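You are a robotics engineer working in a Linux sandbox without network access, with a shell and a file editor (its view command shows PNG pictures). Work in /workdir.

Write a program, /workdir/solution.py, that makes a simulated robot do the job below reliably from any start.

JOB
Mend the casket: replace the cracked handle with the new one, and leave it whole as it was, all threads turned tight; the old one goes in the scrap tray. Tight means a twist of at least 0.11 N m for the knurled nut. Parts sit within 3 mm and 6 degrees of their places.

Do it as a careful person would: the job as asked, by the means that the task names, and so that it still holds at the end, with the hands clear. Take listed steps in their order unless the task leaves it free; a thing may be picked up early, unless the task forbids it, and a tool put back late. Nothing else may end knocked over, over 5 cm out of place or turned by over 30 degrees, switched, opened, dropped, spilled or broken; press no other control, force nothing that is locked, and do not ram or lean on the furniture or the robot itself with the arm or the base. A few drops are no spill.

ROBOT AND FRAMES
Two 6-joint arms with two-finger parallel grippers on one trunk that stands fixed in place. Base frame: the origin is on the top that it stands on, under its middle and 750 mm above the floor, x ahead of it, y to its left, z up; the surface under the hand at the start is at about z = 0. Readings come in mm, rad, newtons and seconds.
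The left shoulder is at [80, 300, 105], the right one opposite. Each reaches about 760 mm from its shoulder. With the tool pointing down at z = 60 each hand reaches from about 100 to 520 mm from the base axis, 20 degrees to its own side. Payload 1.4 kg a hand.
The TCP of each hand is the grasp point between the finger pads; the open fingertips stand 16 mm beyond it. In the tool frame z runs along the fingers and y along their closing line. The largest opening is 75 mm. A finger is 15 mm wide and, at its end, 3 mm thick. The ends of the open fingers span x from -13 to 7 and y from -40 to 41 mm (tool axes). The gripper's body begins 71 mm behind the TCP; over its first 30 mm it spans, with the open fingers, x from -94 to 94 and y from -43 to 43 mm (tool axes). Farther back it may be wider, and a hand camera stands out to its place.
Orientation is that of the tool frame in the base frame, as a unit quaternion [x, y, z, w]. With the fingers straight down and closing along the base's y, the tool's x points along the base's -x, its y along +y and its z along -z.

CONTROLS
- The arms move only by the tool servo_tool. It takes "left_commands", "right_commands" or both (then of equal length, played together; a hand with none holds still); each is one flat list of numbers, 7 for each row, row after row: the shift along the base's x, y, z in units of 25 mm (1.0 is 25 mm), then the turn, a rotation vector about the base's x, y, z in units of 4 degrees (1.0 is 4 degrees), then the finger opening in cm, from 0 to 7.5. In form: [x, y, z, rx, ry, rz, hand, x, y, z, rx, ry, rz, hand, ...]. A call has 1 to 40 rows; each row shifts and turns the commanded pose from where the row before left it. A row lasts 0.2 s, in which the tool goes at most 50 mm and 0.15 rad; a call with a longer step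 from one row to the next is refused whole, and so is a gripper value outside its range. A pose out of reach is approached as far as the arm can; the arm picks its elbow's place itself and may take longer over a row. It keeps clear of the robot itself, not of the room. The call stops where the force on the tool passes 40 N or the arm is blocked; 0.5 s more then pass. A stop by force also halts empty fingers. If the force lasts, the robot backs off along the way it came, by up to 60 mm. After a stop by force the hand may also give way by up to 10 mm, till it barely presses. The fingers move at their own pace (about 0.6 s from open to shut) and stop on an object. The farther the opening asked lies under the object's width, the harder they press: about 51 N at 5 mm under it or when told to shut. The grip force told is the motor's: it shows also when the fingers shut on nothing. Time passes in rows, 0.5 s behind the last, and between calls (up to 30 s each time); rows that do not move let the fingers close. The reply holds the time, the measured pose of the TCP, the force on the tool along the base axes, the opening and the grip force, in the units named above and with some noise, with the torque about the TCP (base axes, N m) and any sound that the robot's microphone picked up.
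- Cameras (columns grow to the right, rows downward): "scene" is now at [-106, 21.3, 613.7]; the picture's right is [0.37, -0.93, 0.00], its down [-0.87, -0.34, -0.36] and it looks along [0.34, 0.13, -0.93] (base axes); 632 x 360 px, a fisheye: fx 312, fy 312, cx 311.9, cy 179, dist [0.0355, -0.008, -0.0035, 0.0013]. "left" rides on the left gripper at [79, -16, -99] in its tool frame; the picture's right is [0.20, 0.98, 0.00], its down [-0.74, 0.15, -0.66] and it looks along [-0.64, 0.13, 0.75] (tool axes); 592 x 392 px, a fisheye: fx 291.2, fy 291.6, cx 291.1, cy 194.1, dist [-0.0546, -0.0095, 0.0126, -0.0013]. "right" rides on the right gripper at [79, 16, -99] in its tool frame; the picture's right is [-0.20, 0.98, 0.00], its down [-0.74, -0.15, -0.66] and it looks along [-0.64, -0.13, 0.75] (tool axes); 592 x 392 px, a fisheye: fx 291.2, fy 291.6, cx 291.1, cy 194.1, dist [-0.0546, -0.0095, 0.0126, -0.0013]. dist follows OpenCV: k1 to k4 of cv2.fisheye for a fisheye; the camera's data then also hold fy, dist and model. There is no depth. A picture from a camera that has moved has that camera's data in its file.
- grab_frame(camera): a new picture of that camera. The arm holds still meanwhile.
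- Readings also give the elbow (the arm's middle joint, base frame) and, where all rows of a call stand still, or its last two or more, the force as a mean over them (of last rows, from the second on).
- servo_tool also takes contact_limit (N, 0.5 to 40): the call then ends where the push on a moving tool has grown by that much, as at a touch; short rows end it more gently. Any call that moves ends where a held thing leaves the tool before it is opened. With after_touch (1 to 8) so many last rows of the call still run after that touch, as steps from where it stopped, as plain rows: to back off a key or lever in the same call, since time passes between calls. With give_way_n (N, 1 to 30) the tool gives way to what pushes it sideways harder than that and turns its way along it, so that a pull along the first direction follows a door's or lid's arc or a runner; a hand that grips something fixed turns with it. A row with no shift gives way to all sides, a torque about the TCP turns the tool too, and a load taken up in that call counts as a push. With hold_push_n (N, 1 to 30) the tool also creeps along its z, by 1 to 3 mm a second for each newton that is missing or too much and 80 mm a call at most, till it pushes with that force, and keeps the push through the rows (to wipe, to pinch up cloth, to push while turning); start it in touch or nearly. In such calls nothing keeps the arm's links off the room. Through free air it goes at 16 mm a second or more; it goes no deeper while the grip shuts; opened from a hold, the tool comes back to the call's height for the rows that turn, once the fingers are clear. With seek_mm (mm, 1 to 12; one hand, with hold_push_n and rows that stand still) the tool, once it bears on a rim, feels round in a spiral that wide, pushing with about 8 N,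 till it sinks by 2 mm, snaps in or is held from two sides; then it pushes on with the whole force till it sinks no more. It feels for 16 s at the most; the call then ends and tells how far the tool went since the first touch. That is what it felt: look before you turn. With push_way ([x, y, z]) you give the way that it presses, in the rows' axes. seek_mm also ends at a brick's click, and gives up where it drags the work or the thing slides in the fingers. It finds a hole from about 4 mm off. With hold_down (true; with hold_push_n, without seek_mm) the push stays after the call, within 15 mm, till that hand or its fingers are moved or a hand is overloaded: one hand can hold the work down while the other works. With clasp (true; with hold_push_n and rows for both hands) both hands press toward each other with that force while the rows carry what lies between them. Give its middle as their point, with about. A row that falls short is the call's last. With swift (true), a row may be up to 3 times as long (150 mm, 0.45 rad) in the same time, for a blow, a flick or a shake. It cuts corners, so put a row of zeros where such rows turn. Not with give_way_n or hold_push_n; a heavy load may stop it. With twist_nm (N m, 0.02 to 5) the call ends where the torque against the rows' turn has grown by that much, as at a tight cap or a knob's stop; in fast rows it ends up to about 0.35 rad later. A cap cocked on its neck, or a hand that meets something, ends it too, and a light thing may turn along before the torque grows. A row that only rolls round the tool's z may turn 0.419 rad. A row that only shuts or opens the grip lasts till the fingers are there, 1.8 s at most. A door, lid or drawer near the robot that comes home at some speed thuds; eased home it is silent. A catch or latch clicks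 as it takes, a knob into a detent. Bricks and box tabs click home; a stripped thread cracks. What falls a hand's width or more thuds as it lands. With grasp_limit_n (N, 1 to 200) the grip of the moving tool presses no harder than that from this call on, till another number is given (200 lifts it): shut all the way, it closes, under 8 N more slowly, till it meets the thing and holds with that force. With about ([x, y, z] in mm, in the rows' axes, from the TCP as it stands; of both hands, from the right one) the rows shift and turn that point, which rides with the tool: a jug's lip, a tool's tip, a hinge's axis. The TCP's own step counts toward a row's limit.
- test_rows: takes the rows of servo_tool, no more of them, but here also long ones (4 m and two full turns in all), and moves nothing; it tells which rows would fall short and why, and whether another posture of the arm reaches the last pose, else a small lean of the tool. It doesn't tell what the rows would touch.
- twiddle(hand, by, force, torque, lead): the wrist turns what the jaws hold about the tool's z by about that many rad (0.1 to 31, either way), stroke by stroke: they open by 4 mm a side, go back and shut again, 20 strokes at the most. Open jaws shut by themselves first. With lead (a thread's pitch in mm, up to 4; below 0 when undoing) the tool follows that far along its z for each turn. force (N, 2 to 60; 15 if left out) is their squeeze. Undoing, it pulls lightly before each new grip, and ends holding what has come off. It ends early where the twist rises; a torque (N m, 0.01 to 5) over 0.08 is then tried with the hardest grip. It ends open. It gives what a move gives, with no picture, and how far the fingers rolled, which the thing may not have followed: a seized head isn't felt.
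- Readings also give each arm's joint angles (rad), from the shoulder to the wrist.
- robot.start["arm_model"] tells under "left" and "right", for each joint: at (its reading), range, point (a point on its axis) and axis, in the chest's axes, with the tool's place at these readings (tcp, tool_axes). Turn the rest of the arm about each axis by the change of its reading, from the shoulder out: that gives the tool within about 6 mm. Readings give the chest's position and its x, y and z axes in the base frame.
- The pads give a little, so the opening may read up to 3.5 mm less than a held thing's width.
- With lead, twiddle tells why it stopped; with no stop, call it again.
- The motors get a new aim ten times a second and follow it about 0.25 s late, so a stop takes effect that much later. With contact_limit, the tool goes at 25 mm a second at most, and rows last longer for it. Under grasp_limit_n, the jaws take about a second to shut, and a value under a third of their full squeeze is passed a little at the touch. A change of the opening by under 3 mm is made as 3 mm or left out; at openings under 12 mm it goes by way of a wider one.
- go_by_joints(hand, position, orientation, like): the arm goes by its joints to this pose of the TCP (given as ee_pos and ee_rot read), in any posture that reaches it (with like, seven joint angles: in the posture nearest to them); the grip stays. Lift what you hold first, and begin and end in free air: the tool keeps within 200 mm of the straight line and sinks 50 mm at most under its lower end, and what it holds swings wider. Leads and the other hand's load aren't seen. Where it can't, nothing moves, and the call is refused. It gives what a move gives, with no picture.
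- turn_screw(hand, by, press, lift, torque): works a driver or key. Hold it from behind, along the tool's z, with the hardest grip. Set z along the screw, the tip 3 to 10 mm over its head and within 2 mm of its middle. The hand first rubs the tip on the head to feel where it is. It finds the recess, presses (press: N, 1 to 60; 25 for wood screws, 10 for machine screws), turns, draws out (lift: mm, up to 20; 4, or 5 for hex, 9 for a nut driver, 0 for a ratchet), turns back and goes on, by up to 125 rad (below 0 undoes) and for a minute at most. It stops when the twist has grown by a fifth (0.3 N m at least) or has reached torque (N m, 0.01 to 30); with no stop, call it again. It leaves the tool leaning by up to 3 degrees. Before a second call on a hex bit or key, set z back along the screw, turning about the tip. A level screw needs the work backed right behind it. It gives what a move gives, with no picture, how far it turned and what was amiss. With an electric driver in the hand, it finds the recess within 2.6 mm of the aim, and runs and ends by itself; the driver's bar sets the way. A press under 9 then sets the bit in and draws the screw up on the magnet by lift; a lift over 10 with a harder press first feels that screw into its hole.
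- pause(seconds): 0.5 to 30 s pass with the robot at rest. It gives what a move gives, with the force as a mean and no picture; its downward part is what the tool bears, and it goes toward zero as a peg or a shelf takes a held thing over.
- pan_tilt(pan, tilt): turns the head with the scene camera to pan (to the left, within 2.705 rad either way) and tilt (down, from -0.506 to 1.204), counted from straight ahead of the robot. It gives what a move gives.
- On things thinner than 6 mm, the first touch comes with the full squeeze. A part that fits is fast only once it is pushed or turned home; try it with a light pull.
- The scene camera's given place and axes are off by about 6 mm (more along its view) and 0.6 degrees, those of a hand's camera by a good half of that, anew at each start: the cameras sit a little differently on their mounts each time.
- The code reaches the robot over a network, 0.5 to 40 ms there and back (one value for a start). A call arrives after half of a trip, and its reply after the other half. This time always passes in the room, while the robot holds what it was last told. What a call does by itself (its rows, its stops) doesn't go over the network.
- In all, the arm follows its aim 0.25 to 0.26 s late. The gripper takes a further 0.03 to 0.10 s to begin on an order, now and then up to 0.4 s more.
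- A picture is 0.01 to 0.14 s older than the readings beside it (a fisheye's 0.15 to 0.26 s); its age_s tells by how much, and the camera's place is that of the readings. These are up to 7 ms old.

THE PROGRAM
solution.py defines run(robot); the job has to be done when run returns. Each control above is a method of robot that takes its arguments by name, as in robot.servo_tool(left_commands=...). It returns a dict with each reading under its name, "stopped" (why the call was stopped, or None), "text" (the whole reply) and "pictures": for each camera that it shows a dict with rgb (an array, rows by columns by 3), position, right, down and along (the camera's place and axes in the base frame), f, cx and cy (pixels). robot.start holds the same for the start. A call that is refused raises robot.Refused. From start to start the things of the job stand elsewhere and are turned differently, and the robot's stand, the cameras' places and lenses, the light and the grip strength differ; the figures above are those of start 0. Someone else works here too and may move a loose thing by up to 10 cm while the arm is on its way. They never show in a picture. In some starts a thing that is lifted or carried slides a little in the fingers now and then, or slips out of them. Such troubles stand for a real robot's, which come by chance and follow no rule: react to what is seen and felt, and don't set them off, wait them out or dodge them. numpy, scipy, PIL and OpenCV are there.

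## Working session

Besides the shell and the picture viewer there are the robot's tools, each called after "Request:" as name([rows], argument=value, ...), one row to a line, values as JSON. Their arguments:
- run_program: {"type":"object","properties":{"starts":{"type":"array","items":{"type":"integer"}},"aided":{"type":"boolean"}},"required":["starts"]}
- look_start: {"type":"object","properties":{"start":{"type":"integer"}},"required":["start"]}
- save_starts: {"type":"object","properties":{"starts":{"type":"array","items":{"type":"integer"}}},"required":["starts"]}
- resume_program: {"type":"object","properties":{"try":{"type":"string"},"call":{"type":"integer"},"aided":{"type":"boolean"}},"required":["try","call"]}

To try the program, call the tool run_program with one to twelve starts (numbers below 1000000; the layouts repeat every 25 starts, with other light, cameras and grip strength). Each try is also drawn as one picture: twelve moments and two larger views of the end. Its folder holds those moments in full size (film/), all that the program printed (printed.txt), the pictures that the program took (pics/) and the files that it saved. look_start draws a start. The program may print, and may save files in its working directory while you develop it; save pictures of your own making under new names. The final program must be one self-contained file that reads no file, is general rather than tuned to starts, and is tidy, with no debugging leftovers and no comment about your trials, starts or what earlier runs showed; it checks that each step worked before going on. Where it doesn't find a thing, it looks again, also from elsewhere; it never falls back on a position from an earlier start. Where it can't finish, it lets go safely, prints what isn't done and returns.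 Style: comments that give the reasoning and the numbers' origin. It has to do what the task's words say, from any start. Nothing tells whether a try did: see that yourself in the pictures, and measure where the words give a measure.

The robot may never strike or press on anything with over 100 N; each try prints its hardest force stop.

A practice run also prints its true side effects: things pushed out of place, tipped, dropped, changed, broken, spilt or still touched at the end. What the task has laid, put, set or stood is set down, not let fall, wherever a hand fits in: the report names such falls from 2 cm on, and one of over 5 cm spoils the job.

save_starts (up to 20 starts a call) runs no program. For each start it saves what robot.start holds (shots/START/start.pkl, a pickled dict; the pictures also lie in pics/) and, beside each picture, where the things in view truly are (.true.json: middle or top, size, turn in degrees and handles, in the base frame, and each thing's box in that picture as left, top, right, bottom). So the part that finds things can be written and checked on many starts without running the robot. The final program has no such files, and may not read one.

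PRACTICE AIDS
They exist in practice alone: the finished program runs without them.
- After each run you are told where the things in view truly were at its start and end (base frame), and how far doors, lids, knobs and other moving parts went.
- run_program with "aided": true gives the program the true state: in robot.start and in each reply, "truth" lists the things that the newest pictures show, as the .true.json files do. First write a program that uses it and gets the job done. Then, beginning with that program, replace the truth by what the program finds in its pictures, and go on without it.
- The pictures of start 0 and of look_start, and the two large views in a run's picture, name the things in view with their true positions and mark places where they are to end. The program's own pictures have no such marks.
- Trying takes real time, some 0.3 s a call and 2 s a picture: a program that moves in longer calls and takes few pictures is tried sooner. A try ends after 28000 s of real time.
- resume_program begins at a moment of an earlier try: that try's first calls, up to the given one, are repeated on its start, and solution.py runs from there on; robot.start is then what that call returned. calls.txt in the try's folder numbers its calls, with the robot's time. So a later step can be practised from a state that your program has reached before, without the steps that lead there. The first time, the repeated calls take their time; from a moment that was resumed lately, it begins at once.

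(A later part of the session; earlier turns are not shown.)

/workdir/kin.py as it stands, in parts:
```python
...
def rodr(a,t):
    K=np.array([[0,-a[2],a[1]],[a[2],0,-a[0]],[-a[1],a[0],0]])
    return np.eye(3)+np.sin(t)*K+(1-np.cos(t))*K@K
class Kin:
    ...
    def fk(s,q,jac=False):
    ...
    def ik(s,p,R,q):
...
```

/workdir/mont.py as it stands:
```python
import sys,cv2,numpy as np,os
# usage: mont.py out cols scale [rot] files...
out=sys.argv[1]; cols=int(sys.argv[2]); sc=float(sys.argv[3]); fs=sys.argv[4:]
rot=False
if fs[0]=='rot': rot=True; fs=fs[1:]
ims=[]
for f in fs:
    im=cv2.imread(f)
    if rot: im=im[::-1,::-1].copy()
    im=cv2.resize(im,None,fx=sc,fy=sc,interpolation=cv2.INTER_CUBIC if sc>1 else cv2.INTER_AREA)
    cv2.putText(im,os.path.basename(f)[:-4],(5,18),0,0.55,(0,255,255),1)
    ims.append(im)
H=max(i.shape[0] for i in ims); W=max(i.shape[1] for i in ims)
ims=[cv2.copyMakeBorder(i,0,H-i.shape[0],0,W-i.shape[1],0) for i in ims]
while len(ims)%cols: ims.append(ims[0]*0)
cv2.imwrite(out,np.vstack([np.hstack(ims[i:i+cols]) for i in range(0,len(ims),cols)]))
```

```bash
cd /workdir; cat > an1.py <<'EOF'
import pickle,numpy as np
from kin import *
np.set_printoptions(precision=1,suppress=True,linewidth=200)
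L=pickle.load(open('runs/004_start0/log.pkl','rb'))
K=Kin(L[0],'left')
print(L[-1]['wall']-L[0]['wall'])
for i,d in enumerate(L):
    if d['tag']=='shot': continue
    if 60<i<135: continue
    q=np.array(d['left_joint angles'])[J]
    p,R=K.fk(q); pm=np.array(d['left_ee_pos']); Rm=Rot.from_quat(d['left_ee_rot']).as_matrix()
    qc,e=K.ik(*d['cmd'],q); qm,e=K.ik(pm,Rm,q)
    print(i,d['tag'],d['time_s'],d['cmd'][0],'err',pm-d['cmd'][0],'fk',p-pm,'dq',(q-qc)*1000,'F',np.array(d['left_ft_force']))
EOF
python3 an1.py
```

```text
60.937918186187744
0 start 0.0 [397.  294.5 117.2] err [0. 0. 0.] fk [-0.2 -0.2 -0.1] dq [ 0.7 -1.   2.  -1.3  0.3 -0.3] F [-0.5 -0.2  0.5]
1 go 1.2 [330. 294. 140.] err [ 5.  -0.5 -2.3] fk [-0.1 -0.4  0. ] dq [ -3.1  17.2 -11.3  -7.3 -10.8  -3.2] F [3.5 0.6 1.6]
2 go 3.1 [220. 150. 145.] err [ 6.  -0.3 -0.6] fk [-0.2 -0.2  0.2] dq [-13.9  15.9 -13.2  -9.2 -10.8 -48. ] F [ 3.2 -2.3  2.5]
3 pause 4.1 [220. 150. 145.] err [ 5.  -1.9 -0.2] fk [-0.1  0.3 -0.1] dq [-10.9  15.9 -13.2  -6.2  -8.8 -18. ] F [ 4.3 -1.5  2.8]
4 pause 5.1 [220. 150. 145.] err [ 4.9 -1.9 -0.3] fk [-0.   0.3 -0. ] dq [-10.9  15.9 -13.2  -6.2  -8.8 -18. ] F [ 4.2 -1.5  2. ]
5 pause 6.6 [220. 150. 145.] err [ 4.8 -1.9 -0.3] fk [-0.2 -0.  -0. ] dq [ -8.9  15.9 -13.2  -6.2  -8.8 -18. ] F [ 4.2 -2.2  1.1]
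6 pause 9.1 [220. 150. 145.] err [ 4.7 -1.8 -0.4] fk [-0.1 -0.1  0.1] dq [ -8.9  15.9 -13.2  -6.2  -8.8 -18. ] F [ 3.  -0.9  1.4]
8 step0 9.9 [221.5 150.  145. ] err [ 3.2 -1.8 -0.4] fk [-0.1 -0.1  0.1] dq [ -5.4  11.3  -8.9  -5.9  -8.8 -14.5] F [ 1.6 -0.9  0.7]
9 pause 10.9 [221.5 150.  145. ] err [ 3.1 -1.8 -0.4] fk [-0.  -0.1  0.1] dq [ -5.4  11.3  -8.9  -5.9  -8.8 -14.5] F [ 1.6 -0.8  1. ]
10 step0 11.6 [223. 150. 145.] err [ 1.7 -1.8 -0.4] fk [-0.1 -0.1  0.1] dq [ -2.    6.7  -4.7  -5.6  -8.8 -11. ] F [ 0.5  0.6 -0.7]
11 pause 12.6 [223. 150. 145.] err [ 1.7 -1.8 -0.4] fk [-0.1 -0.1  0.1] dq [ -2.    6.7  -4.7  -5.6  -8.8 -11. ] F [ 0.6 -0.5 -0.6]
12 step0 13.3 [224.5 150.  145. ] err [ 0.3 -1.7 -0.4] fk [0.1 0.1 0.1] dq [-0.5  2.2 -0.4 -5.3 -8.8 -7.6] F [-1.2  0.5 -1.2]
13 pause 14.3 [224.5 150.  145. ] err [ 0.3 -1.7 -0.3] fk [ 0.1  0.1 -0. ] dq [-0.5  2.2 -0.4 -5.3 -8.8 -7.6] F [-0.5  1.4 -0.5]
14 step0 15.1 [226. 150. 145.] err [-1.2 -1.9 -0.3] fk [-0.2 -0.  -0. ] dq [ 4.9 -2.5  4.  -5.  -8.8 -4.2] F [-1.9  1.4 -1.8]
15 pause 16.1 [226. 150. 145.] err [-1.2 -1.9 -0.3] fk [-0.2 -0.  -0. ] dq [ 4.9 -2.5  4.  -5.  -8.8 -4.2] F [-1.7  0.9 -1.5]
16 step0 16.8 [227.5 150.  145. ] err [-2.2 -1.4 -0.2] fk [-0.   0.1 -0.5] dq [ 4.2 -5.1  8.4 -4.8 -8.8 -0.8] F [-2.8  2.4 -2.4]
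17 pause 17.8 [227.5 150.  145. ] err [-2.1 -1.5 -0.2] fk [ 0.2 -0.1 -0.1] dq [ 4.2 -5.1  6.4 -4.8 -8.8 -0.8] F [-2.5  1.4 -2.5]
18 step0 18.5 [229. 150. 145.] err [-3.4 -1.1 -0.4] fk [ 0.2 -0.3  0.1] dq [ 6.6 -9.7 10.8 -4.6 -8.8  2.5] F [-3.5  0.6 -2.7]
19 pause 19.5 [229. 150. 145.] err [-3.3 -1.1 -0.3] fk [ 0.1 -0.3  0. ] dq [ 6.6 -9.7 10.8 -4.6 -8.8  2.5] F [-3.9  1.5 -3. ]
20 step0 20.2 [227.5 150.  145. ] err [-1.8 -1.2 -0.3] fk [ 0.1 -0.2  0. ] dq [ 3.2 -5.1  6.4 -4.8 -8.8 -0.8] F [-3.5  2.3 -2.8]
21 pause 21.2 [227.5 150.  145. ] err [-1.7 -1.2 -0.2] fk [-0.  -0.2 -0.1] dq [ 3.2 -5.1  6.4 -4.8 -8.8 -0.8] F [-2.3  1.5 -2.1]
22 step0 22.0 [226. 150. 145.] err [-0.7 -1.6 -0.2] fk [ 0.  -0.3 -0.1] dq [ 2.9 -0.4  2.  -5.  -8.8 -4.2] F [-1.4  2.3 -1.1]
23 pause 23.0 [226. 150. 145.] err [-0.6 -1.8 -0.3] fk [-0.1 -0.1  0. ] dq [ 2.9 -0.4  2.  -5.  -8.8 -4.2] F [-2.   1.4 -1.2]
24 step0 23.7 [224.5 150.  145. ] err [ 0.7 -2.1 -0.3] fk [0.1 0.2 0. ] dq [-0.5  4.2 -2.4 -5.3 -8.8 -7.6] F [-0.1  0.8 -0.2]
25 pause 24.7 [224.5 150.  145. ] err [ 0.6 -2.1 -0.3] fk [-0.1 -0.1  0. ] dq [ 1.5  4.2 -2.4 -5.3 -8.8 -7.6] F [ 0.  -0.2 -0.4]
26 step0 25.4 [223. 150. 145.] err [ 2.  -2.1 -0.3] fk [-0.  -0.1  0.4] dq [ -2.    6.7  -6.7  -5.6  -8.8 -11. ] F [1.8 0.  0.6]
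27 pause 26.4 [223. 150. 145.] err [ 2.  -2.2 -0.3] fk [-0.   0.   0.4] dq [ -2.    6.7  -6.7  -5.6  -8.8 -11. ] F [ 1.3 -0.3  0.1]
28 step0 27.2 [221.5 150.  145. ] err [ 3.4 -2.2 -0.3] fk [ 0.1 -0.1  0.4] dq [ -5.4  11.3 -10.9  -5.9  -8.8 -12.5] F [ 2.8 -0.7  2.3]
29 pause 28.2 [221.5 150.  145. ] err [ 3.3 -2.1 -0.4] fk [ 0.2 -0.2  0.5] dq [ -5.4  11.3 -10.9  -5.9  -8.8 -12.5] F [ 2.9 -0.8  2.3]
30 step0 28.9 [220. 150. 145.] err [ 4.1 -2.9 -0.1] fk [0.  0.3 0.3] dq [ -5.9  15.9 -15.2  -4.2  -8.8 -13. ] F [ 2.7 -0.3  1.1]
31 pause 29.9 [220. 150. 145.] err [ 3.9 -2.9 -0.1] fk [0.2 0.3 0.3] dq [ -5.9  15.9 -15.2  -4.2  -8.8 -13. ] F [ 3.2 -0.6  1.3]
32 step0 30.6 [218.5 150.  145. ] err [ 4.1 -2.3 -0.6] fk [-0.5 -0.1  0.1] dq [ -5.4  16.5 -12.4  -4.5  -8.8 -12.5] F [ 4.  -1.4  1.8]
33 pause 31.6 [218.5 150.  145. ] err [ 3.9 -2.3 -0.5] fk [-0.3 -0.1  0.2] dq [ -5.4  15.5 -12.4  -4.5  -8.8 -12.5] F [ 4.7 -1.8  2.4]
34 step0 32.4 [217. 150. 145.] err [ 4.8 -2.5  0.3] fk [-0.5  0.  -0.2] dq [ -7.   16.  -14.6  -4.9  -8.8 -14. ] F [ 3.9 -1.4  2.7]
35 pause 33.4 [217. 150. 145.] err [ 4.6 -2.5  0.4] fk [-0.5 -0.1  0.1] dq [ -6.   14.  -14.6  -4.9  -8.8 -13. ] F [ 4.8 -1.6  1.6]
36 step0 34.1 [215.5 150.  145. ] err [ 3.7 -2.9 -0.3] fk [-0.4  0.1 -0.2] dq [ -3.6  15.5 -11.8  -5.3  -8.8 -10.6] F [ 5.6 -1.8  3.4]
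37 pause 35.1 [215.5 150.  145. ] err [ 3.6 -2.9 -0.3] fk [-0.4  0.1  0.2] dq [ -3.6  13.5 -11.8  -5.3  -8.8  -9.6] F [ 4.8 -0.9  2.8]
38 step0 35.8 [214. 150. 145.] err [ 3.5 -2.7 -0.7] fk [-0.2  0.   0.1] dq [ -4.2  15.1 -10.9  -5.7  -8.8 -11.3] F [ 3.8 -2.2  1.3]
39 pause 36.8 [214. 150. 145.] err [ 3.1 -2.9 -0.9] fk [-0.5  0.  -0.1] dq [-2.2 15.1 -8.9 -5.7 -8.8 -7.3] F [ 4.8 -1.   2.3]
40 step0 37.5 [212.5 150.  145. ] err [ 4.  -3.  -1.1] fk [-0.6  0.1  0.1] dq [ -3.9  17.6 -11.   -6.1  -8.8 -10.9] F [ 4.1 -2.8  2.5]
41 pause 38.5 [212.5 150.  145. ] err [ 3.6 -3.1 -0.8] fk [-0.3  0.2  0.2] dq [ -3.9  15.6 -11.   -6.1  -8.8  -9.9] F [ 3.6 -1.7  2.2]
42 step0 39.3 [211. 150. 145.] err [ 4.9 -2.7 -0.1] fk [-0.2 -0.1  0.1] dq [ -7.6  17.1 -15.   -6.6  -8.8 -13.6] F [ 5.1 -2.7  3.3]
43 pause 40.3 [211. 150. 145.] err [ 4.8 -2.6 -0.2] fk [-0.4  0.1 -0.3] dq [ -7.6  17.1 -13.   -6.6  -8.8 -13.6] F [ 4.5 -1.4  2.5]
44 step0 41.0 [214. 150. 145.] err [ 2.1 -2.5 -0.2] fk [-0.4 -0.3  0.2] dq [-0.2  8.1 -6.9 -5.7 -8.8 -6.3] F [ 2.  -1.1  0.9]
45 pause 42.0 [214. 150. 145.] err [ 2.1 -2.5 -0.2] fk [-0.4 -0.3  0.2] dq [-0.2  8.1 -6.9 -5.7 -8.8 -6.3] F [ 1.7 -1.  -0.3]
46 step0 42.7 [217. 150. 145.] err [-0.5 -1.9 -0.3] fk [-0.2 -0.3  0.3] dq [ 3.  -1.   1.4 -4.9 -8.8  1. ] F [-0.4 -1.3 -0.3]
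47 pause 43.7 [217. 150. 145.] err [-0.6 -1.8 -0.2] fk [-0.1 -0.4  0.2] dq [ 3.  -1.   1.4 -4.9 -8.8  1. ] F [-1.5  0.3 -1.4]
48 step0 44.5 [220. 150. 145.] err [-3.  -1.5 -0.2] fk [ 0.   0.  -0.1] dq [ 7.1 -9.1  9.8 -4.2 -6.8  8. ] F [-2.5  0.5 -1.6]
49 pause 45.5 [220. 150. 145.] err [-2.7 -1.8 -0.1] fk [-0.3  0.3 -0.2] dq [ 7.1 -9.1  9.8 -4.2 -6.8  8. ] F [-2.9  1.3 -1.2]
51 step1 46.2 [220.  151.5 145. ] err [-2.1 -2.3 -0.2] fk [ 0.   0.3 -0.1] dq [ 5.9 -5.8  6.7 -4.4 -6.8 11.8] F [-1.9 -0.1 -0.6]
52 pause 47.2 [220.  151.5 145. ] err [-2.  -2.2 -0.2] fk [-0.1  0.2 -0.1] dq [ 5.9 -5.8  6.7 -4.4 -6.8 11.8] F [-1.8 -0.9 -0.6]
53 step1 47.9 [220. 153. 145.] err [-1.6 -3.2 -0.1] fk [-0.   0.4 -0.2] dq [ 7.7 -2.4  3.6 -4.7 -6.8 12.6] F [-0.6 -0.7 -0.5]
54 pause 48.9 [220. 153. 145.] err [-1.6 -3.1 -0.1] fk [-0.   0.3 -0.2] dq [ 7.7 -2.4  3.6 -4.7 -6.8 12.6] F [-0.5 -0.9 -0.6]
55 step1 49.7 [220.  154.5 145. ] err [-1.4 -4.3 -0.1] fk [0.  0.4 0. ] dq [10.6 -0.1  0.6 -5.  -6.8 15.5] F [ 0.4 -1.2  0.5]
56 pause 50.7 [220.  154.5 145. ] err [-1.4 -4.2 -0.1] fk [0.  0.3 0. ] dq [10.6 -0.1  0.6 -5.  -6.8 15.5] F [ 0.6 -0.8  0.4]
57 step1 51.4 [220. 156. 145.] err [-0.4 -4.2 -0.3] fk [0.1 0.1 0.2] dq [ 8.5  3.1 -2.4 -5.3 -6.8 15.4] F [ 0.5 -2.   1. ]
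58 pause 52.4 [220. 156. 145.] err [-0.4 -4.  -0.3] fk [0.1 0.  0.2] dq [ 8.5  3.1 -2.4 -5.3 -6.8 13.4] F [ 0.5 -2.7  0.6]
59 step1 53.1 [220.  157.5 145. ] err [ 0.3 -4.7 -0.3] fk [-0.2 -0.1  0.2] dq [10.4  6.4 -5.4 -5.5 -6.8 13.3] F [ 0.8 -3.   1.1]
60 pause 54.1 [220.  157.5 145. ] err [ 0.4 -4.4 -0.3] fk [0.  0.  0.2] dq [ 8.4  6.4 -5.4 -5.5 -6.8 11.3] F [ 1.  -2.   0.8]
135 pause 118.2 [220. 150. 145.] err [-2.3 -0.6 -6.5] fk [0.1 0.1 0.5] dq [  3.1   4.9  21.8 -13.2  -4.8   8. ] F [-1.9 -0.7 -2.7]
137 roll 119.7 [200. 170. 140.] err [ 3.  -2.6  0.4] fk [0.3 0.  0.6] dq [  3.1  11.9 -13.1 -10.3  -4.8 -40.5] F [ 2.  -2.6  1.9]
138 pause 121.2 [200. 170. 140.] err [ 3.3 -3.1  0.1] fk [ 0.   0.3 -0. ] dq [  1.1  11.9  -9.1 -10.3  -4.8 -14.5] F [ 2.7 -2.9  1.3]
140 roll 122.8 [200. 170. 140.] err [ 2.6 -3.7  1.4] fk [ 0.4 -0.2  0.2] dq [  6.3  19.8 -19.   -8.3  -4.8 -45. ] F [ 2.4 -1.8  1.8]
141 pause 124.3 [200. 170. 140.] err [ 3.4 -4.1  1.5] fk [-0.1 -0.   0.5] dq [  6.3  17.8 -19.   -4.3  -4.8 -13. ] F [ 2.3 -3.   2.1]
143 roll 125.8 [200. 170. 140.] err [-4.1  2.7 -2.5] fk [-0.4  0.1  0.2] dq [ -8.9 -11.1  19.9   9.7  -4.8  38.5] F [-3.2  2.2 -3. ]
144 pause 127.3 [200. 170. 140.] err [-4.   3.1 -2.3] fk [-0.3  0.2 -0.2] dq [-8.9 -9.1 18.9  6.7 -4.8 10.5] F [-3.1  3.2 -3.1]
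146 roll 128.9 [200. 170. 140.] err [-4.4  3.2 -2.3] fk [-0.1  0.   0.4] dq [-11.  -10.1  18.7   8.9  -4.8  34. ] F [-2.7  2.7 -2.2]
147 pause 130.4 [200. 170. 140.] err [-4.2  3.7 -2.2] fk [-0.1  0.   0.1] dq [-9.  -6.1 16.7  8.9 -4.8  8. ] F [-2.6  2.9 -2.4]
149 roll 131.9 [200. 170. 140.] err [-5.3  3.4 -1. ] fk [ 0.  -0.2  0.1] dq [ -8.5 -10.8  15.8  10.5  -6.8  33.1] F [-2.7  3.2 -2.6]
150 pause 133.4 [200. 170. 140.] err [-4.7  3.9 -0.8] fk [-0.1  0.2 -0.1] dq [ -8.5 -10.8  15.8  10.5  -6.8  11.1] F [-2.   2.5 -2.3]
152 roll 135.0 [200. 170. 140.] err [-4.2  3.  -1.5] fk [0.2 0.  0.1] dq [-10.   -4.2  11.6   7.1  -6.8  35.2] F [-1.1  1.1 -1.6]
153 pause 136.5 [200. 170. 140.] err [-3.2  3.5 -1.3] fk [-0.2 -0.3 -0.1] dq [-8.  -4.2 11.6  7.1 -6.8 13.2] F [-0.2  1.5 -1.6]
155 roll 138.0 [200. 170. 140.] err [ 1.4 -3.3 -0.1] fk [ 0.3 -0.1 -0. ] dq [ -6.4  23.4 -18.3   0.5  -4.7  36.3] F [ 3.1 -2.8  2.5]
156 pause 139.5 [200. 170. 140.] err [ 2.4 -3.  -0.1] fk [ 0.3 -0.1  0.3] dq [ -6.4  20.4 -17.3   0.5  -4.7   9.3] F [ 3.5 -2.1  1.2]
158 roll 141.1 [200. 170. 140.] err [ 2.7 -3.9  1.5] fk [0.4 0.3 0.5] dq [-10.   16.  -21.3  -5.1  -4.7  35.3] F [ 2.  -3.3  1.6]
159 pause 142.6 [200. 170. 140.] err [ 3.2 -4.   1.4] fk [ 0.2  0.3 -0.3] dq [ -8.   16.  -17.3  -5.1  -4.7   8.3] F [ 2.8 -3.3  2.5]
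161 roll 144.1 [200. 170. 140.] err [-4.   3.3 -1.9] fk [ 0.3 -0.1  0.2] dq [  7.6 -10.6  16.7   8.5  -4.7 -38.7] F [-2.6  2.5 -2.4]
162 pause 145.6 [200. 170. 140.] err [-4.9  3.  -1.8] fk [0.1 0.1 0.1] dq [  7.6 -10.6  16.7   7.5  -4.7 -10.7] F [-2.   2.7 -1.9]
164 roll 147.2 [200. 170. 140.] err [-4.7  3.3 -2.5] fk [0.1 0.2 0.3] dq [  9.   -8.2  18.6   7.1  -4.8 -35.8] F [-2.3  2.5 -1.4]
165 pause 148.7 [200. 170. 140.] err [-5.   2.1 -2.4] fk [0.  0.1 0. ] dq [ 9.  -8.2 18.6  3.1 -4.8 -9.8] F [-1.9  2.4 -2.6]
167 roll 150.2 [200. 170. 140.] err [-3.5  2.8 -1.7] fk [0.  0.  0.2] dq [  5.5  -3.8  11.8   5.5  -4.8 -39.9] F [-3.5  0.7 -1.4]
168 pause 151.7 [200. 170. 140.] err [-3.7  2.  -1.8] fk [ 0.3 -0.1  0.2] dq [  3.5  -3.8  11.8   3.5  -4.8 -14.9] F [-2.7  0.7 -2. ]
170 roll 153.3 [200. 170. 140.] err [ 2.4 -2.3  0.1] fk [0.  0.3 0.3] dq [  5.   15.9 -14.3  -2.1  -4.8 -41. ] F [ 2.7 -2.3  1.8]
171 pause 154.8 [200. 170. 140.] err [ 2.5 -2.8  0.1] fk [-0.1 -0.2  0.3] dq [  5.   15.9 -14.3  -2.1  -4.8 -18. ] F [ 1.8 -3.8  2.5]
173 go 155.7 [200. 170. 140.] err [ 2.4 -3.   0.4] fk [-0.1 -0.3  0.5] dq [  5.   12.9 -14.3  -2.1  -4.8 -11. ] F [ 3.5 -2.9  2.4]
174 pause 157.2 [200. 170. 140.] err [ 2.3 -3.   0.4] fk [-0.4 -0.   0.1] dq [  5.   12.9 -12.3  -2.1  -4.8 -11. ] F [ 3.7 -3.   2.2]
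176 go 158.2 [200. 170. 140.] err [ 2.  -2.7  0. ] fk [-0.3 -0.2  0.3] dq [  5.   12.9 -11.3  -2.1  -4.8 -11. ] F [ 2.8 -2.6  2.8]
177 pause 159.7 [200. 170. 140.] err [ 1.9 -2.6  0.2] fk [ 0.1 -0.   0.1] dq [  3.   12.9 -11.3  -2.1  -4.8 -11. ] F [ 2.5 -2.9  1.2]
179 go 160.6 [200. 170. 140.] err [ 1.8 -2.8  0.5] fk [-0.1 -0.3  0.1] dq [  5.   10.9 -11.3  -2.1  -4.8  -6. ] F [ 2.9 -2.3  1.6]
180 pause 162.1 [200. 170. 140.] err [ 1.7 -2.7  0.5] fk [-0.  -0.4  0.1] dq [  5.   10.9 -11.3  -2.1  -4.8  -6. ] F [ 2.7 -2.3  3. ]
182 go 162.9 [200. 170. 140.] err [ 1.9 -2.5  0.5] fk [ 0.  -0.3  0.1] dq [  3.   10.9 -11.3  -2.1  -4.8  -6. ] F [ 1.8 -3.1  2. ]
183 pause 164.4 [200. 170. 140.] err [ 1.9 -2.4  0.4] fk [-0.1  0.2 -0.2] dq [ 1.  10.9 -9.3 -2.1 -4.8 -6. ] F [ 2.4 -2.7  1.3]
185 go 165.3 [200. 170. 140.] err [ 1.7 -2.5  0.6] fk [-0.1  0.1 -0.1] dq [ 3.   8.9 -9.3 -2.1 -3.8 -6. ] F [ 3.  -2.3  2.4]
186 pause 166.8 [200. 170. 140.] err [ 1.6 -2.4  0.5] fk [-0.   0.1  0.2] dq [ 3.   7.9 -9.3 -2.1 -3.8 -6. ] F [ 3.6 -2.   2.3]
188 go 168.0 [240. 100. 140.] err [-3.1  5.6 -1.3] fk [-0.1 -0.1  0.2] dq [ -7.7 -16.8  24.2  -1.9  -4.8 -21.8] F [-2.1  3.4 -2.8]
189 pause 169.5 [240. 100. 140.] err [-2.7  4.4 -1.4] fk [0.1 0.3 0.2] dq [ -7.7 -13.8  21.2  -1.9  -4.8 -14.8] F [-2.3  3.6 -2.9]
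191 go 170.4 [240.  50. 135.] err [-2.8  7.2 -0.4] fk [ 0.3 -0.2  0.1] dq [ -9.1 -22.3  29.8  -5.1  -4.8 -30.1] F [-3.1  3.9 -2.9]
192 pause 171.9 [240.  50. 135.] err [-3.   5.6 -0.2] fk [0.1 0.2 0.4] dq [ -7.1 -22.3  27.8  -4.1  -4.8 -14.1] F [-3.1  3.4 -2.8]
194 go 172.9 [200.  40. 135.] err [ 0.9  1.2 -5.1] fk [0.2 0.  0.1] dq [ -5.8  21.9  -3.1   3.7  -4.8 -27.9] F [ 3.8 -4.6  2.5]
195 pause 174.4 [200.  40. 135.] err [ 0.8  0.1 -3.9] fk [ 0.   0.2 -0.3] dq [ -3.8  16.9  -1.1   0.7  -3.8 -12.9] F [ 3.6 -3.9  2.1]
197 go 175.5 [180. 120. 140.] err [ 1.6 -7.  -0.5] fk [ 0.1  0.1 -0. ] dq [  9.3  14.7 -11.4 -10.9  -3.8  25.2] F [ 1.4 -3.   1.8]
198 pause 177.0 [180. 120. 140.] err [ 0.8 -5.3 -1.4] fk [-0.3  0.2  0.4] dq [ 9.3 11.7 -6.4 -8.9 -3.8 14.2] F [ 1.  -3.6  2.2]
200 go 178.4 [260. 200. 140.] err [-6.7 -3.4 -3.5] fk [ 0.1 -0.3  0.2] dq [ 18.1 -12.7  26.5  -5.3   0.2  51.1] F [-3.5  1.9 -2.8]
201 pause 179.9 [260. 200. 140.] err [-6.  -1.3 -3.5] fk [ 0.4 -0.   0.7] dq [ 12.1 -12.7  24.5  -5.3   0.2  19.1] F [-4.2  1.4 -2.4]
```

```bash
cd /workdir; P=runs/004_start0/pics; ls $P | grep png | tr '\n' ' '; python3 mont.py pics/a.png 4 0.8 $(ls $P/*left.png | sed -n '2p;6,24p')
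```

```text
000_left.png 000_right.png 000_scene.png 008_left.png 058_left.png 108_left.png 158_left.png 161_left.png 165_left.png 168_left.png 171_left.png 175_left.png 178_left.png 182_left.png 185_left.png 188_left.png 192_left.png 195_left.png 198_left.png 202_left.png 205_left.png 208_left.png 212_left.png 215_left.png 218_left.png 221_left.png 225_left.png 228_left.png 231_left.png 
```

View /workdir/pics/a.png

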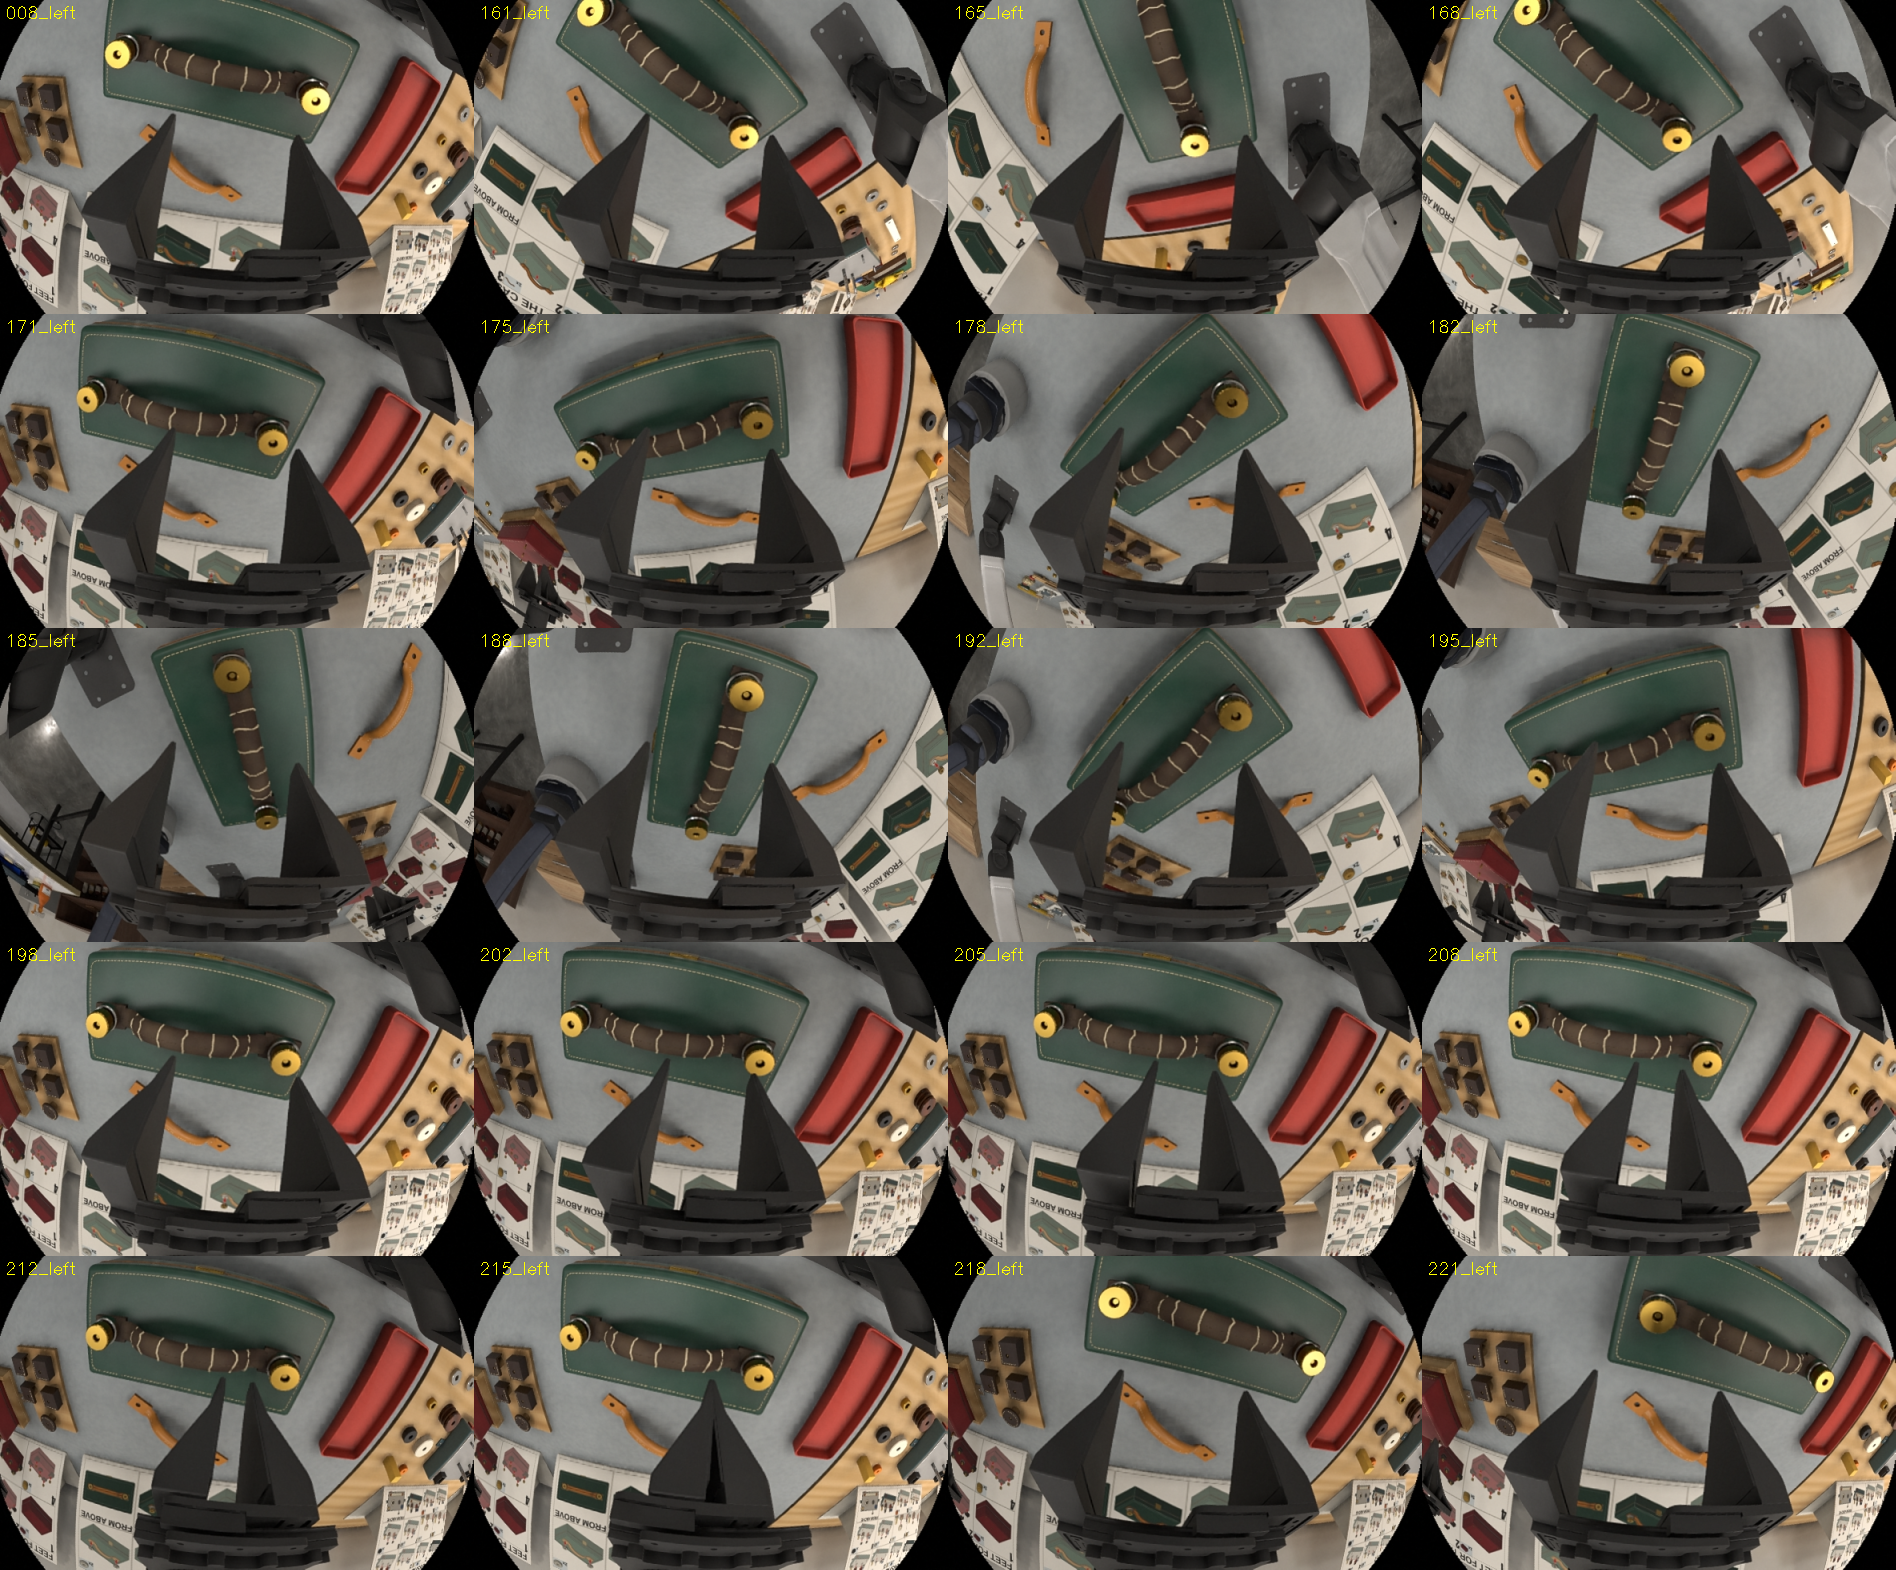

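```bash
cd /workdir; cat > vis0.py <<'EOF'
import numpy as np, cv2
from scipy.optimize import least_squares
from kin import *
class Cam:
    def __init__(s,pic):
        s.rgb=pic['rgb']; s.f=np.array([pic['f'],pic['fy']]); s.c=np.array([pic['cx'],pic['cy']]); s.k=np.array(pic['dist'])
        s.p=np.array(pic['position'],float)
        s.R=Rot.from_matrix(np.array([pic['right'],pic['down'],pic['along']]).T).as_matrix()
    def px(s,X):
        r=np.hypot(X[...,0],X[...,1])+1e-9; t=np.arctan2(r,X[...,2]); t2=t*t; k=s.k
        td=t*(1+t2*(k[0]+t2*(k[1]+t2*(k[2]+t2*k[3]))))
        return X[...,:2]*(td/r)[...,None]*s.f+s.c
    def ray(s,uv):
        m=(np.asarray(uv,float)-s.c)/s.f; td=np.hypot(m[...,0],m[...,1])+1e-9; t=td.copy(); k=s.k
        for _ in range(8):
            t2=t*t; t=td/(1+t2*(k[0]+t2*(k[1]+t2*(k[2]+t2*k[3]))))
        return np.concatenate([m*(np.sin(t)/td)[...,None],np.cos(t)[...,None]],-1)
def ridges(rgb):
    g=np.log(rgb[...,0].astype(np.float32)*0.7+rgb[...,1]*np.float32(0.3)+20)
    s=cv2.GaussianBlur(g,(0,0),1.0)
    gx=cv2.Sobel(s,-1,1,0,ksize=1)/2; gy=cv2.Sobel(s,-1,0,1,ksize=1)/2
    xx=cv2.Sobel(s,-1,2,0,ksize=1); yy=cv2.Sobel(s,-1,0,2,ksize=1); xy=cv2.Sobel(gx,-1,0,1,ksize=1)/2
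    lam=(xx+yy)/2-np.sqrt(((xx-yy)/2)**2+xy**2)
    ang=0.5*np.arctan2(2*xy,xx-yy)+np.pi/2
    nx,ny=np.cos(ang),np.sin(ang)
    t=-(gx*nx+gy*ny)/np.minimum(lam,-1e-6)
    ok=(lam<-0.03)&(np.abs(t*nx)<=0.55)&(np.abs(t*ny)<=0.55)
    v,u=np.nonzero(ok)
    n=np.c_[nx[ok],ny[ok]]; P=np.c_[u,v]+t[ok][:,None]*n
    b=cv2.GaussianBlur(rgb.astype(np.float32),(0,0),1.0)
    keep=np.ones(len(P),bool)
    for sg in (-1,1):
        Q=(P+sg*3.5*n).astype(np.float32)
        c=cv2.remap(b,Q[:,0][None],Q[:,1][None],cv2.INTER_LINEAR)[0]
        keep&=(c[:,1]>c[:,0]*1.08+1)&(c[:,1]>c[:,2]*1.02)
    return P[keep],n[keep]
def rrect(xy,a,b,r):
    d=np.abs(xy)-[a-r,b-r]
    return np.hypot(*np.maximum(d,0).T)+np.minimum(d.max(1),0)-r
def outline(a,b,r,step=3):
    pts=[]
    for k,(sx,sy) in enumerate([(1,1),(-1,1),(-1,-1),(1,-1)]):
        for t in np.linspace(0,np.pi/2,5): pts.append([sx*(a-r)+r*np.cos(t+k*np.pi/2),sy*(b-r)+r*np.sin(t+k*np.pi/2)])
    pts=np.array(pts+pts[:1]); s=np.r_[0,np.cumsum(np.linalg.norm(np.diff(pts,axis=0),axis=1))]
    u=np.arange(0,s[-1],step); return np.c_[np.interp(u,s,pts[:,0]),np.interp(u,s,pts[:,1])]
EOF
cat > an2.py <<'EOF'
import pickle
from vis0 import *
L=pickle.load(open('runs/004_start0/log.pkl','rb'))
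C=np.array([202,122,62.]); Rc=rodr([0,0,1],np.radians(-92.1))
ims=[]
for d in [d for d in L if d['tag']=='shot'][4::4]:
    cam=Cam(d['pictures']['left']); im=cv2.resize(cam.rgb[...,::-1],None,fx=1.5,fy=1.5)
    P,n=ridges(cam.rgb)
    for p in P: im[int(p[1]*1.5+.75),int(p[0]*1.5+.75)]=(0,0,255)
    o=outline(106,54,4); X=np.c_[o,0*o[:,0]]@Rc.T+C
    for p in cam.px((X-cam.p)@cam.R): cv2.circle(im,(int(p[0]*1.5),int(p[1]*1.5)),1,(255,255,0),-1)
    ims.append(im)
cv2.imwrite('pics/a.png',np.vstack([np.hstack(ims[:2]),np.hstack(ims[2:4])]))
EOF
python3 an2.py
```

```text
(no output)
```

View /workdir/pics/a.png

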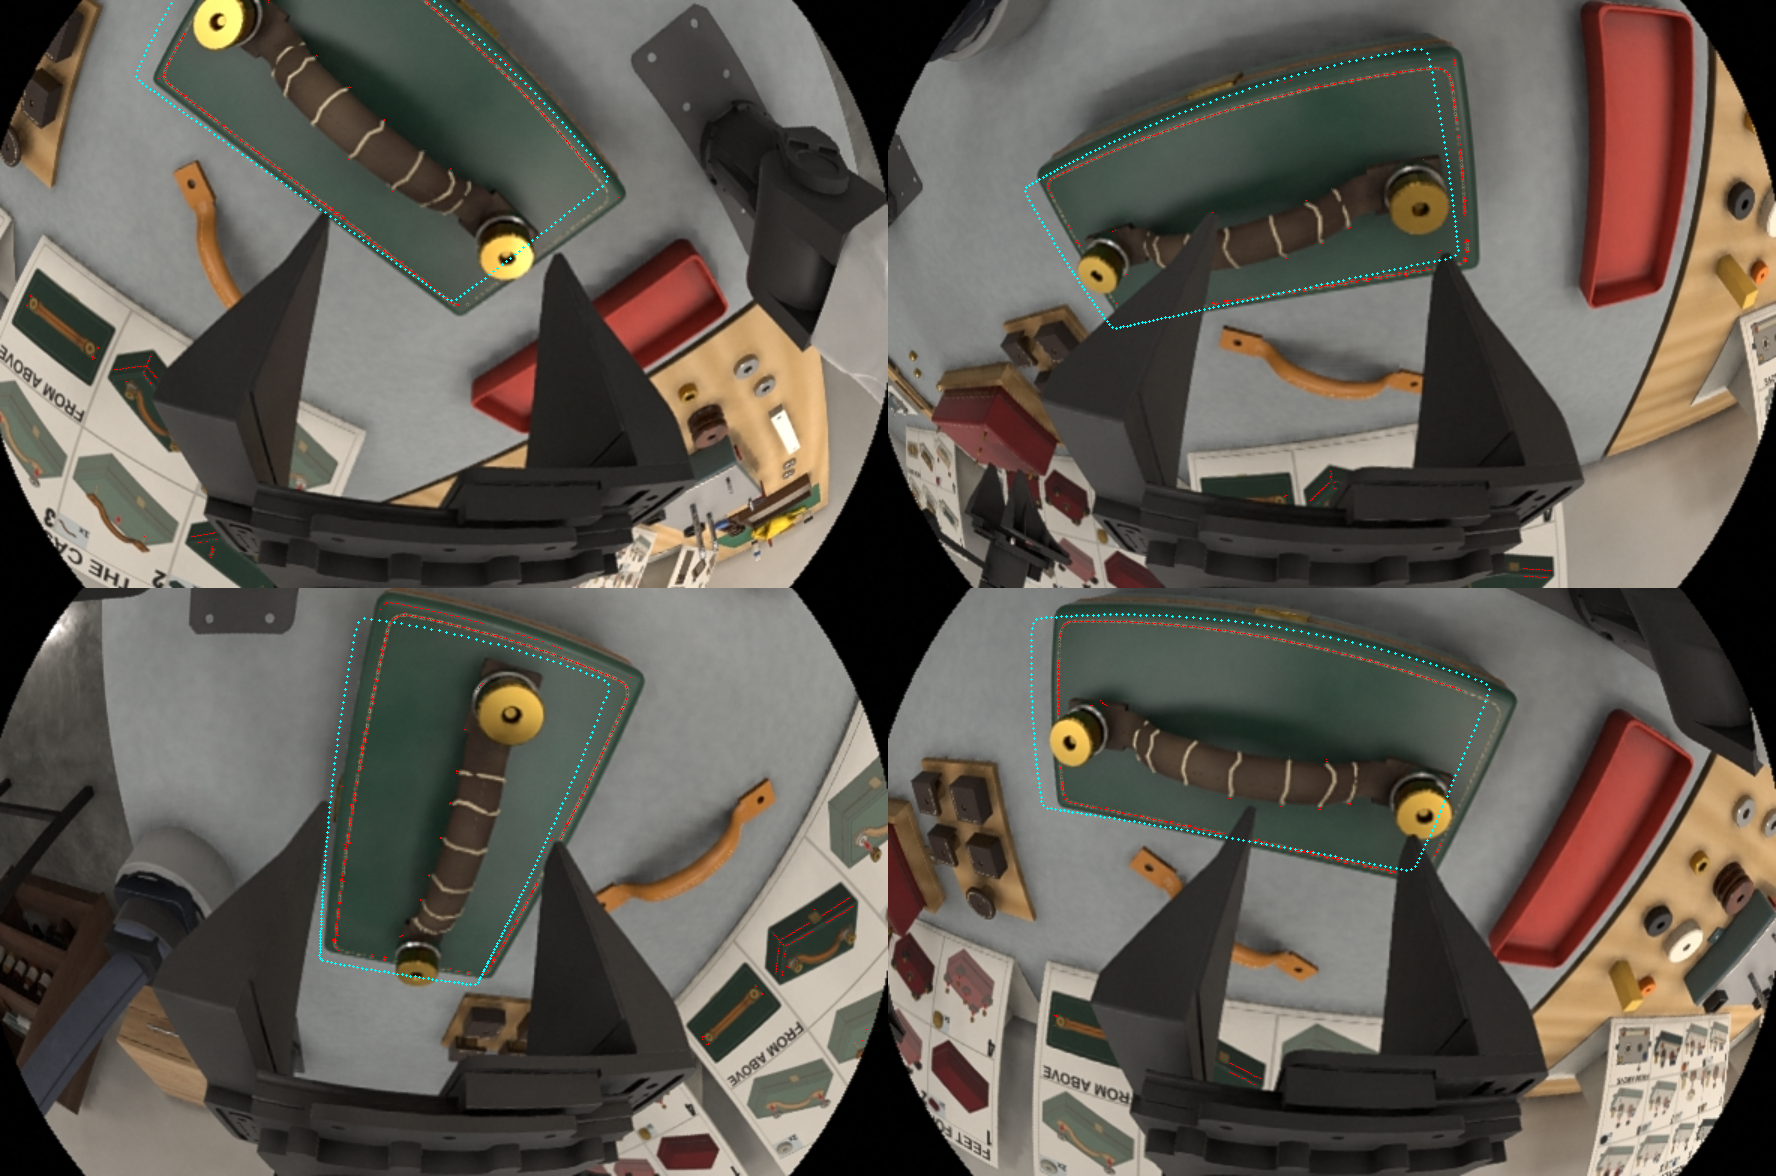

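```bash
cd /workdir; cat > an3.py <<'EOF'
import pickle
from vis0 import *
np.set_printoptions(precision=2,suppress=True,linewidth=200)
L=pickle.load(open('runs/004_start0/log.pkl','rb'))
C=np.array([202,122,62.]); Rc=rodr([0,0,1],np.radians(-92.1))
S=[d for d in L if d['tag']=='shot']
def hit(p,R,rays,z=0):
    d=rays@R.T; t=(z-p[2])/d[:,2]; return p+d*t[:,None],t
def pose(x,p0,R0): return p0+x[:3],Rot.from_rotvec(x[3:6]/150).as_matrix()@R0
D=[]
for d in S:
    cam=Cam(d['pictures']['left']); P,n=ridges(cam.rgb); rays=cam.ray(P)
    p0=Rc.T@(cam.p-C); R0=Rc.T@cam.R
    X,t=hit(p0,R0,rays); ok=(t>0)&(np.abs(rrect(X[:,:2],104,54,4))<20); rays=rays[ok]
    x=np.zeros(6)
    def res(x): 
        X,t=hit(*pose(x,p0,R0),rays); return np.r_[rrect(X[:,:2],104,54,4)*130/t,x*0.05]
    for sc in (8,3,1,0.4): x=least_squares(res,x,loss='cauchy',f_scale=sc).x
    r=res(x)[:-6]; rays=rays[np.abs(r)<1.2]
    p,R=pose(x,p0,R0)
    # nuts
    rgb=cam.rgb.astype(np.float32); Y=rgb[...,0]-rgb[...,2]
    nuts=[]
    for sx in (-80,80):
        g=np.mgrid[-20:20:0.2,-20:20:0.2].transpose(1,2,0)
        X=np.concatenate([g+[sx,0],np.full(g.shape[:2]+(1,),26.)],-1)
        uv=cam.px((X-p)@R).astype(np.float32)
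        if uv[...,1].min()<0 or uv[...,1].max()>200: continue
        w=cv2.remap(Y,uv[...,0],uv[...,1],cv2.INTER_LINEAR)
        m=(w>0.55*np.percentile(w[60:140,60:140],70)).astype(np.uint8)
        cs=max(cv2.findContours(m,cv2.RETR_EXTERNAL,cv2.CHAIN_APPROX_NONE)[0],key=len)[:,0]
        nuts.append((sx,cam.ray(uv[cs[:,1],cs[:,0]])))
    D.append(dict(rays=rays,p=p,R=R,p0=p0,R0=R0,nuts=nuts,d=d))
    print(len(rays),x,np.std(r[np.abs(r)<1.2]),len(nuts))
def res(z):
    out=[]
    for i,e in enumerate(D):
        p,R=pose(z[5+6*i:11+6*i],e['p'],e['R'])
        X,t=hit(p,R,e['rays']); out.append(rrect(X[:,:2],z[0],z[1],z[2])*130/t)
        for sx,rays in e['nuts']:
            X,t=hit(p,R,rays[::6],z[4]); out.append((np.hypot(X[:,0]-sx,X[:,1])-z[3])*0.5)
    return np.concatenate(out)
z=np.r_[104,54,4,12.5,26,np.zeros(6*len(D))]
z=least_squares(res,z,loss='cauchy',f_scale=0.3).x
print(z[:5],np.median(np.abs(res(z)))*1.48)
out=[]
for i,e in enumerate(D):
    p,R=pose(z[5+6*i:11+6*i],e['p'],e['R']); p=Rc@p+C; R=Rc@R
    cam=Cam(e['d']['pictures']['left']); d=e['d']
    print(np.array(d['left_ee_pos']),np.array(d['left_joint angles'])[J],'dp',p-cam.p,'drot',np.degrees(Rot.from_matrix(R@cam.R.T).as_rotvec()))
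    out.append((d,p,R))
pickle.dump(out,open('cal0.pkl','wb'))
EOF
time python3 an3.py
```

```text
580 [ 0.26 -6.43  9.45  1.13 -5.65  3.76] 0.23869655489273608 2
645 [ 0.25 -7.63  9.84  0.78 -5.96  3.15] 0.24617117427635163 2
610 [ 0.69 -7.39  9.43  1.09 -5.81  3.29] 0.22449152149240037 2
641 [ 0.27 -6.57  9.72  0.41 -5.82  3.31] 0.2303008027001471 2
556 [  3.78 -25.66  -7.63  20.5   -5.7    2.68] 0.18396164798649228 0
444 [10.32  9.48 15.79 -6.35 -5.5   3.28] 0.16693090632371263 0
528 [  3.62 -26.14 -11.58  23.21  -5.79   3.93] 0.15510415154455537 0
749 [  5.94 -16.8   -3.51  10.93  -5.34   4.09] 0.3173532341049379 2
725 [  4.07 -17.75  -3.02   8.59  -5.63   3.99] 0.3361384790565882 1
812 [  3.26 -20.25  -2.44   7.66  -5.01   4.36] 0.2566822784398736 1
704 [  2.68 -21.19   1.84   6.84  -3.16   5.11] 0.28828885834034856 1
731 [ -1.05 -20.55   5.45   7.5   -3.8    4.27] 0.313872100901335 1
763 [  1.72 -21.83   0.74   7.49  -3.72   3.45] 0.2770592857575451 1
792 [  3.09 -31.72 -17.18  19.95  -5.17   2.91] 0.24474658780184402 1
752 [  3.86 -18.51  -3.52   8.65  -5.9    2.64] 0.30715457294494963 1
747 [-0.41 -8.88  8.66  1.68 -5.8   2.76] 0.29109304370025857 2
709 [-1.   -8.02  9.8   0.79 -5.93  2.93] 0.28030546022308667 2
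718 [  6.12 -18.43  -3.9   11.63  -5.38   2.79] 0.3213427849458932 2
701 [  5.92 -18.27  -3.28  11.29  -5.48   2.94] 0.2925087909066362 2
696 [  5.92 -18.59  -3.61  11.61  -5.53   2.87] 0.3031108114940657 2
714 [  5.99 -18.57  -3.76  11.73  -5.5    3.06] 0.3137266163056782 2
586 [  5.4  -18.18   0.96  11.31  -4.36   4.21] 0.26834558794972874 2
677 [  4.27 -15.39   2.96   8.31  -4.79   3.91] 0.2155885584521732 2
593 [  5.07 -11.97   3.29   4.2   -4.76   3.85] 0.28928004707243393 1
596 [ 2.29 -7.57 12.93 -2.18 -5.22  3.22] 0.2935473378307656 1
460 [ 4.54 -2.97  2.05  2.79 -5.02  3.52] 0.2544858452615793 1
[103.74  51.86   6.91  11.96  24.71] 0.07240905590282588Traceback (most recent call last):
  File "/workdir/an3.py", line 50, in <module>
    print(np.array(d['left_ee_pos']),np.array(d['left_joint angles'])[J],'dp',p-cam.p,'drot',np.degrees(Rot.from_matrix(R@cam.R.T).as_rotvec()))
                   ~^^^^^^^^^^^^^^^
KeyError: 'left_ee_pos'

real	0m26.674s
user	0m34.895s
sys	0m0.841s
```

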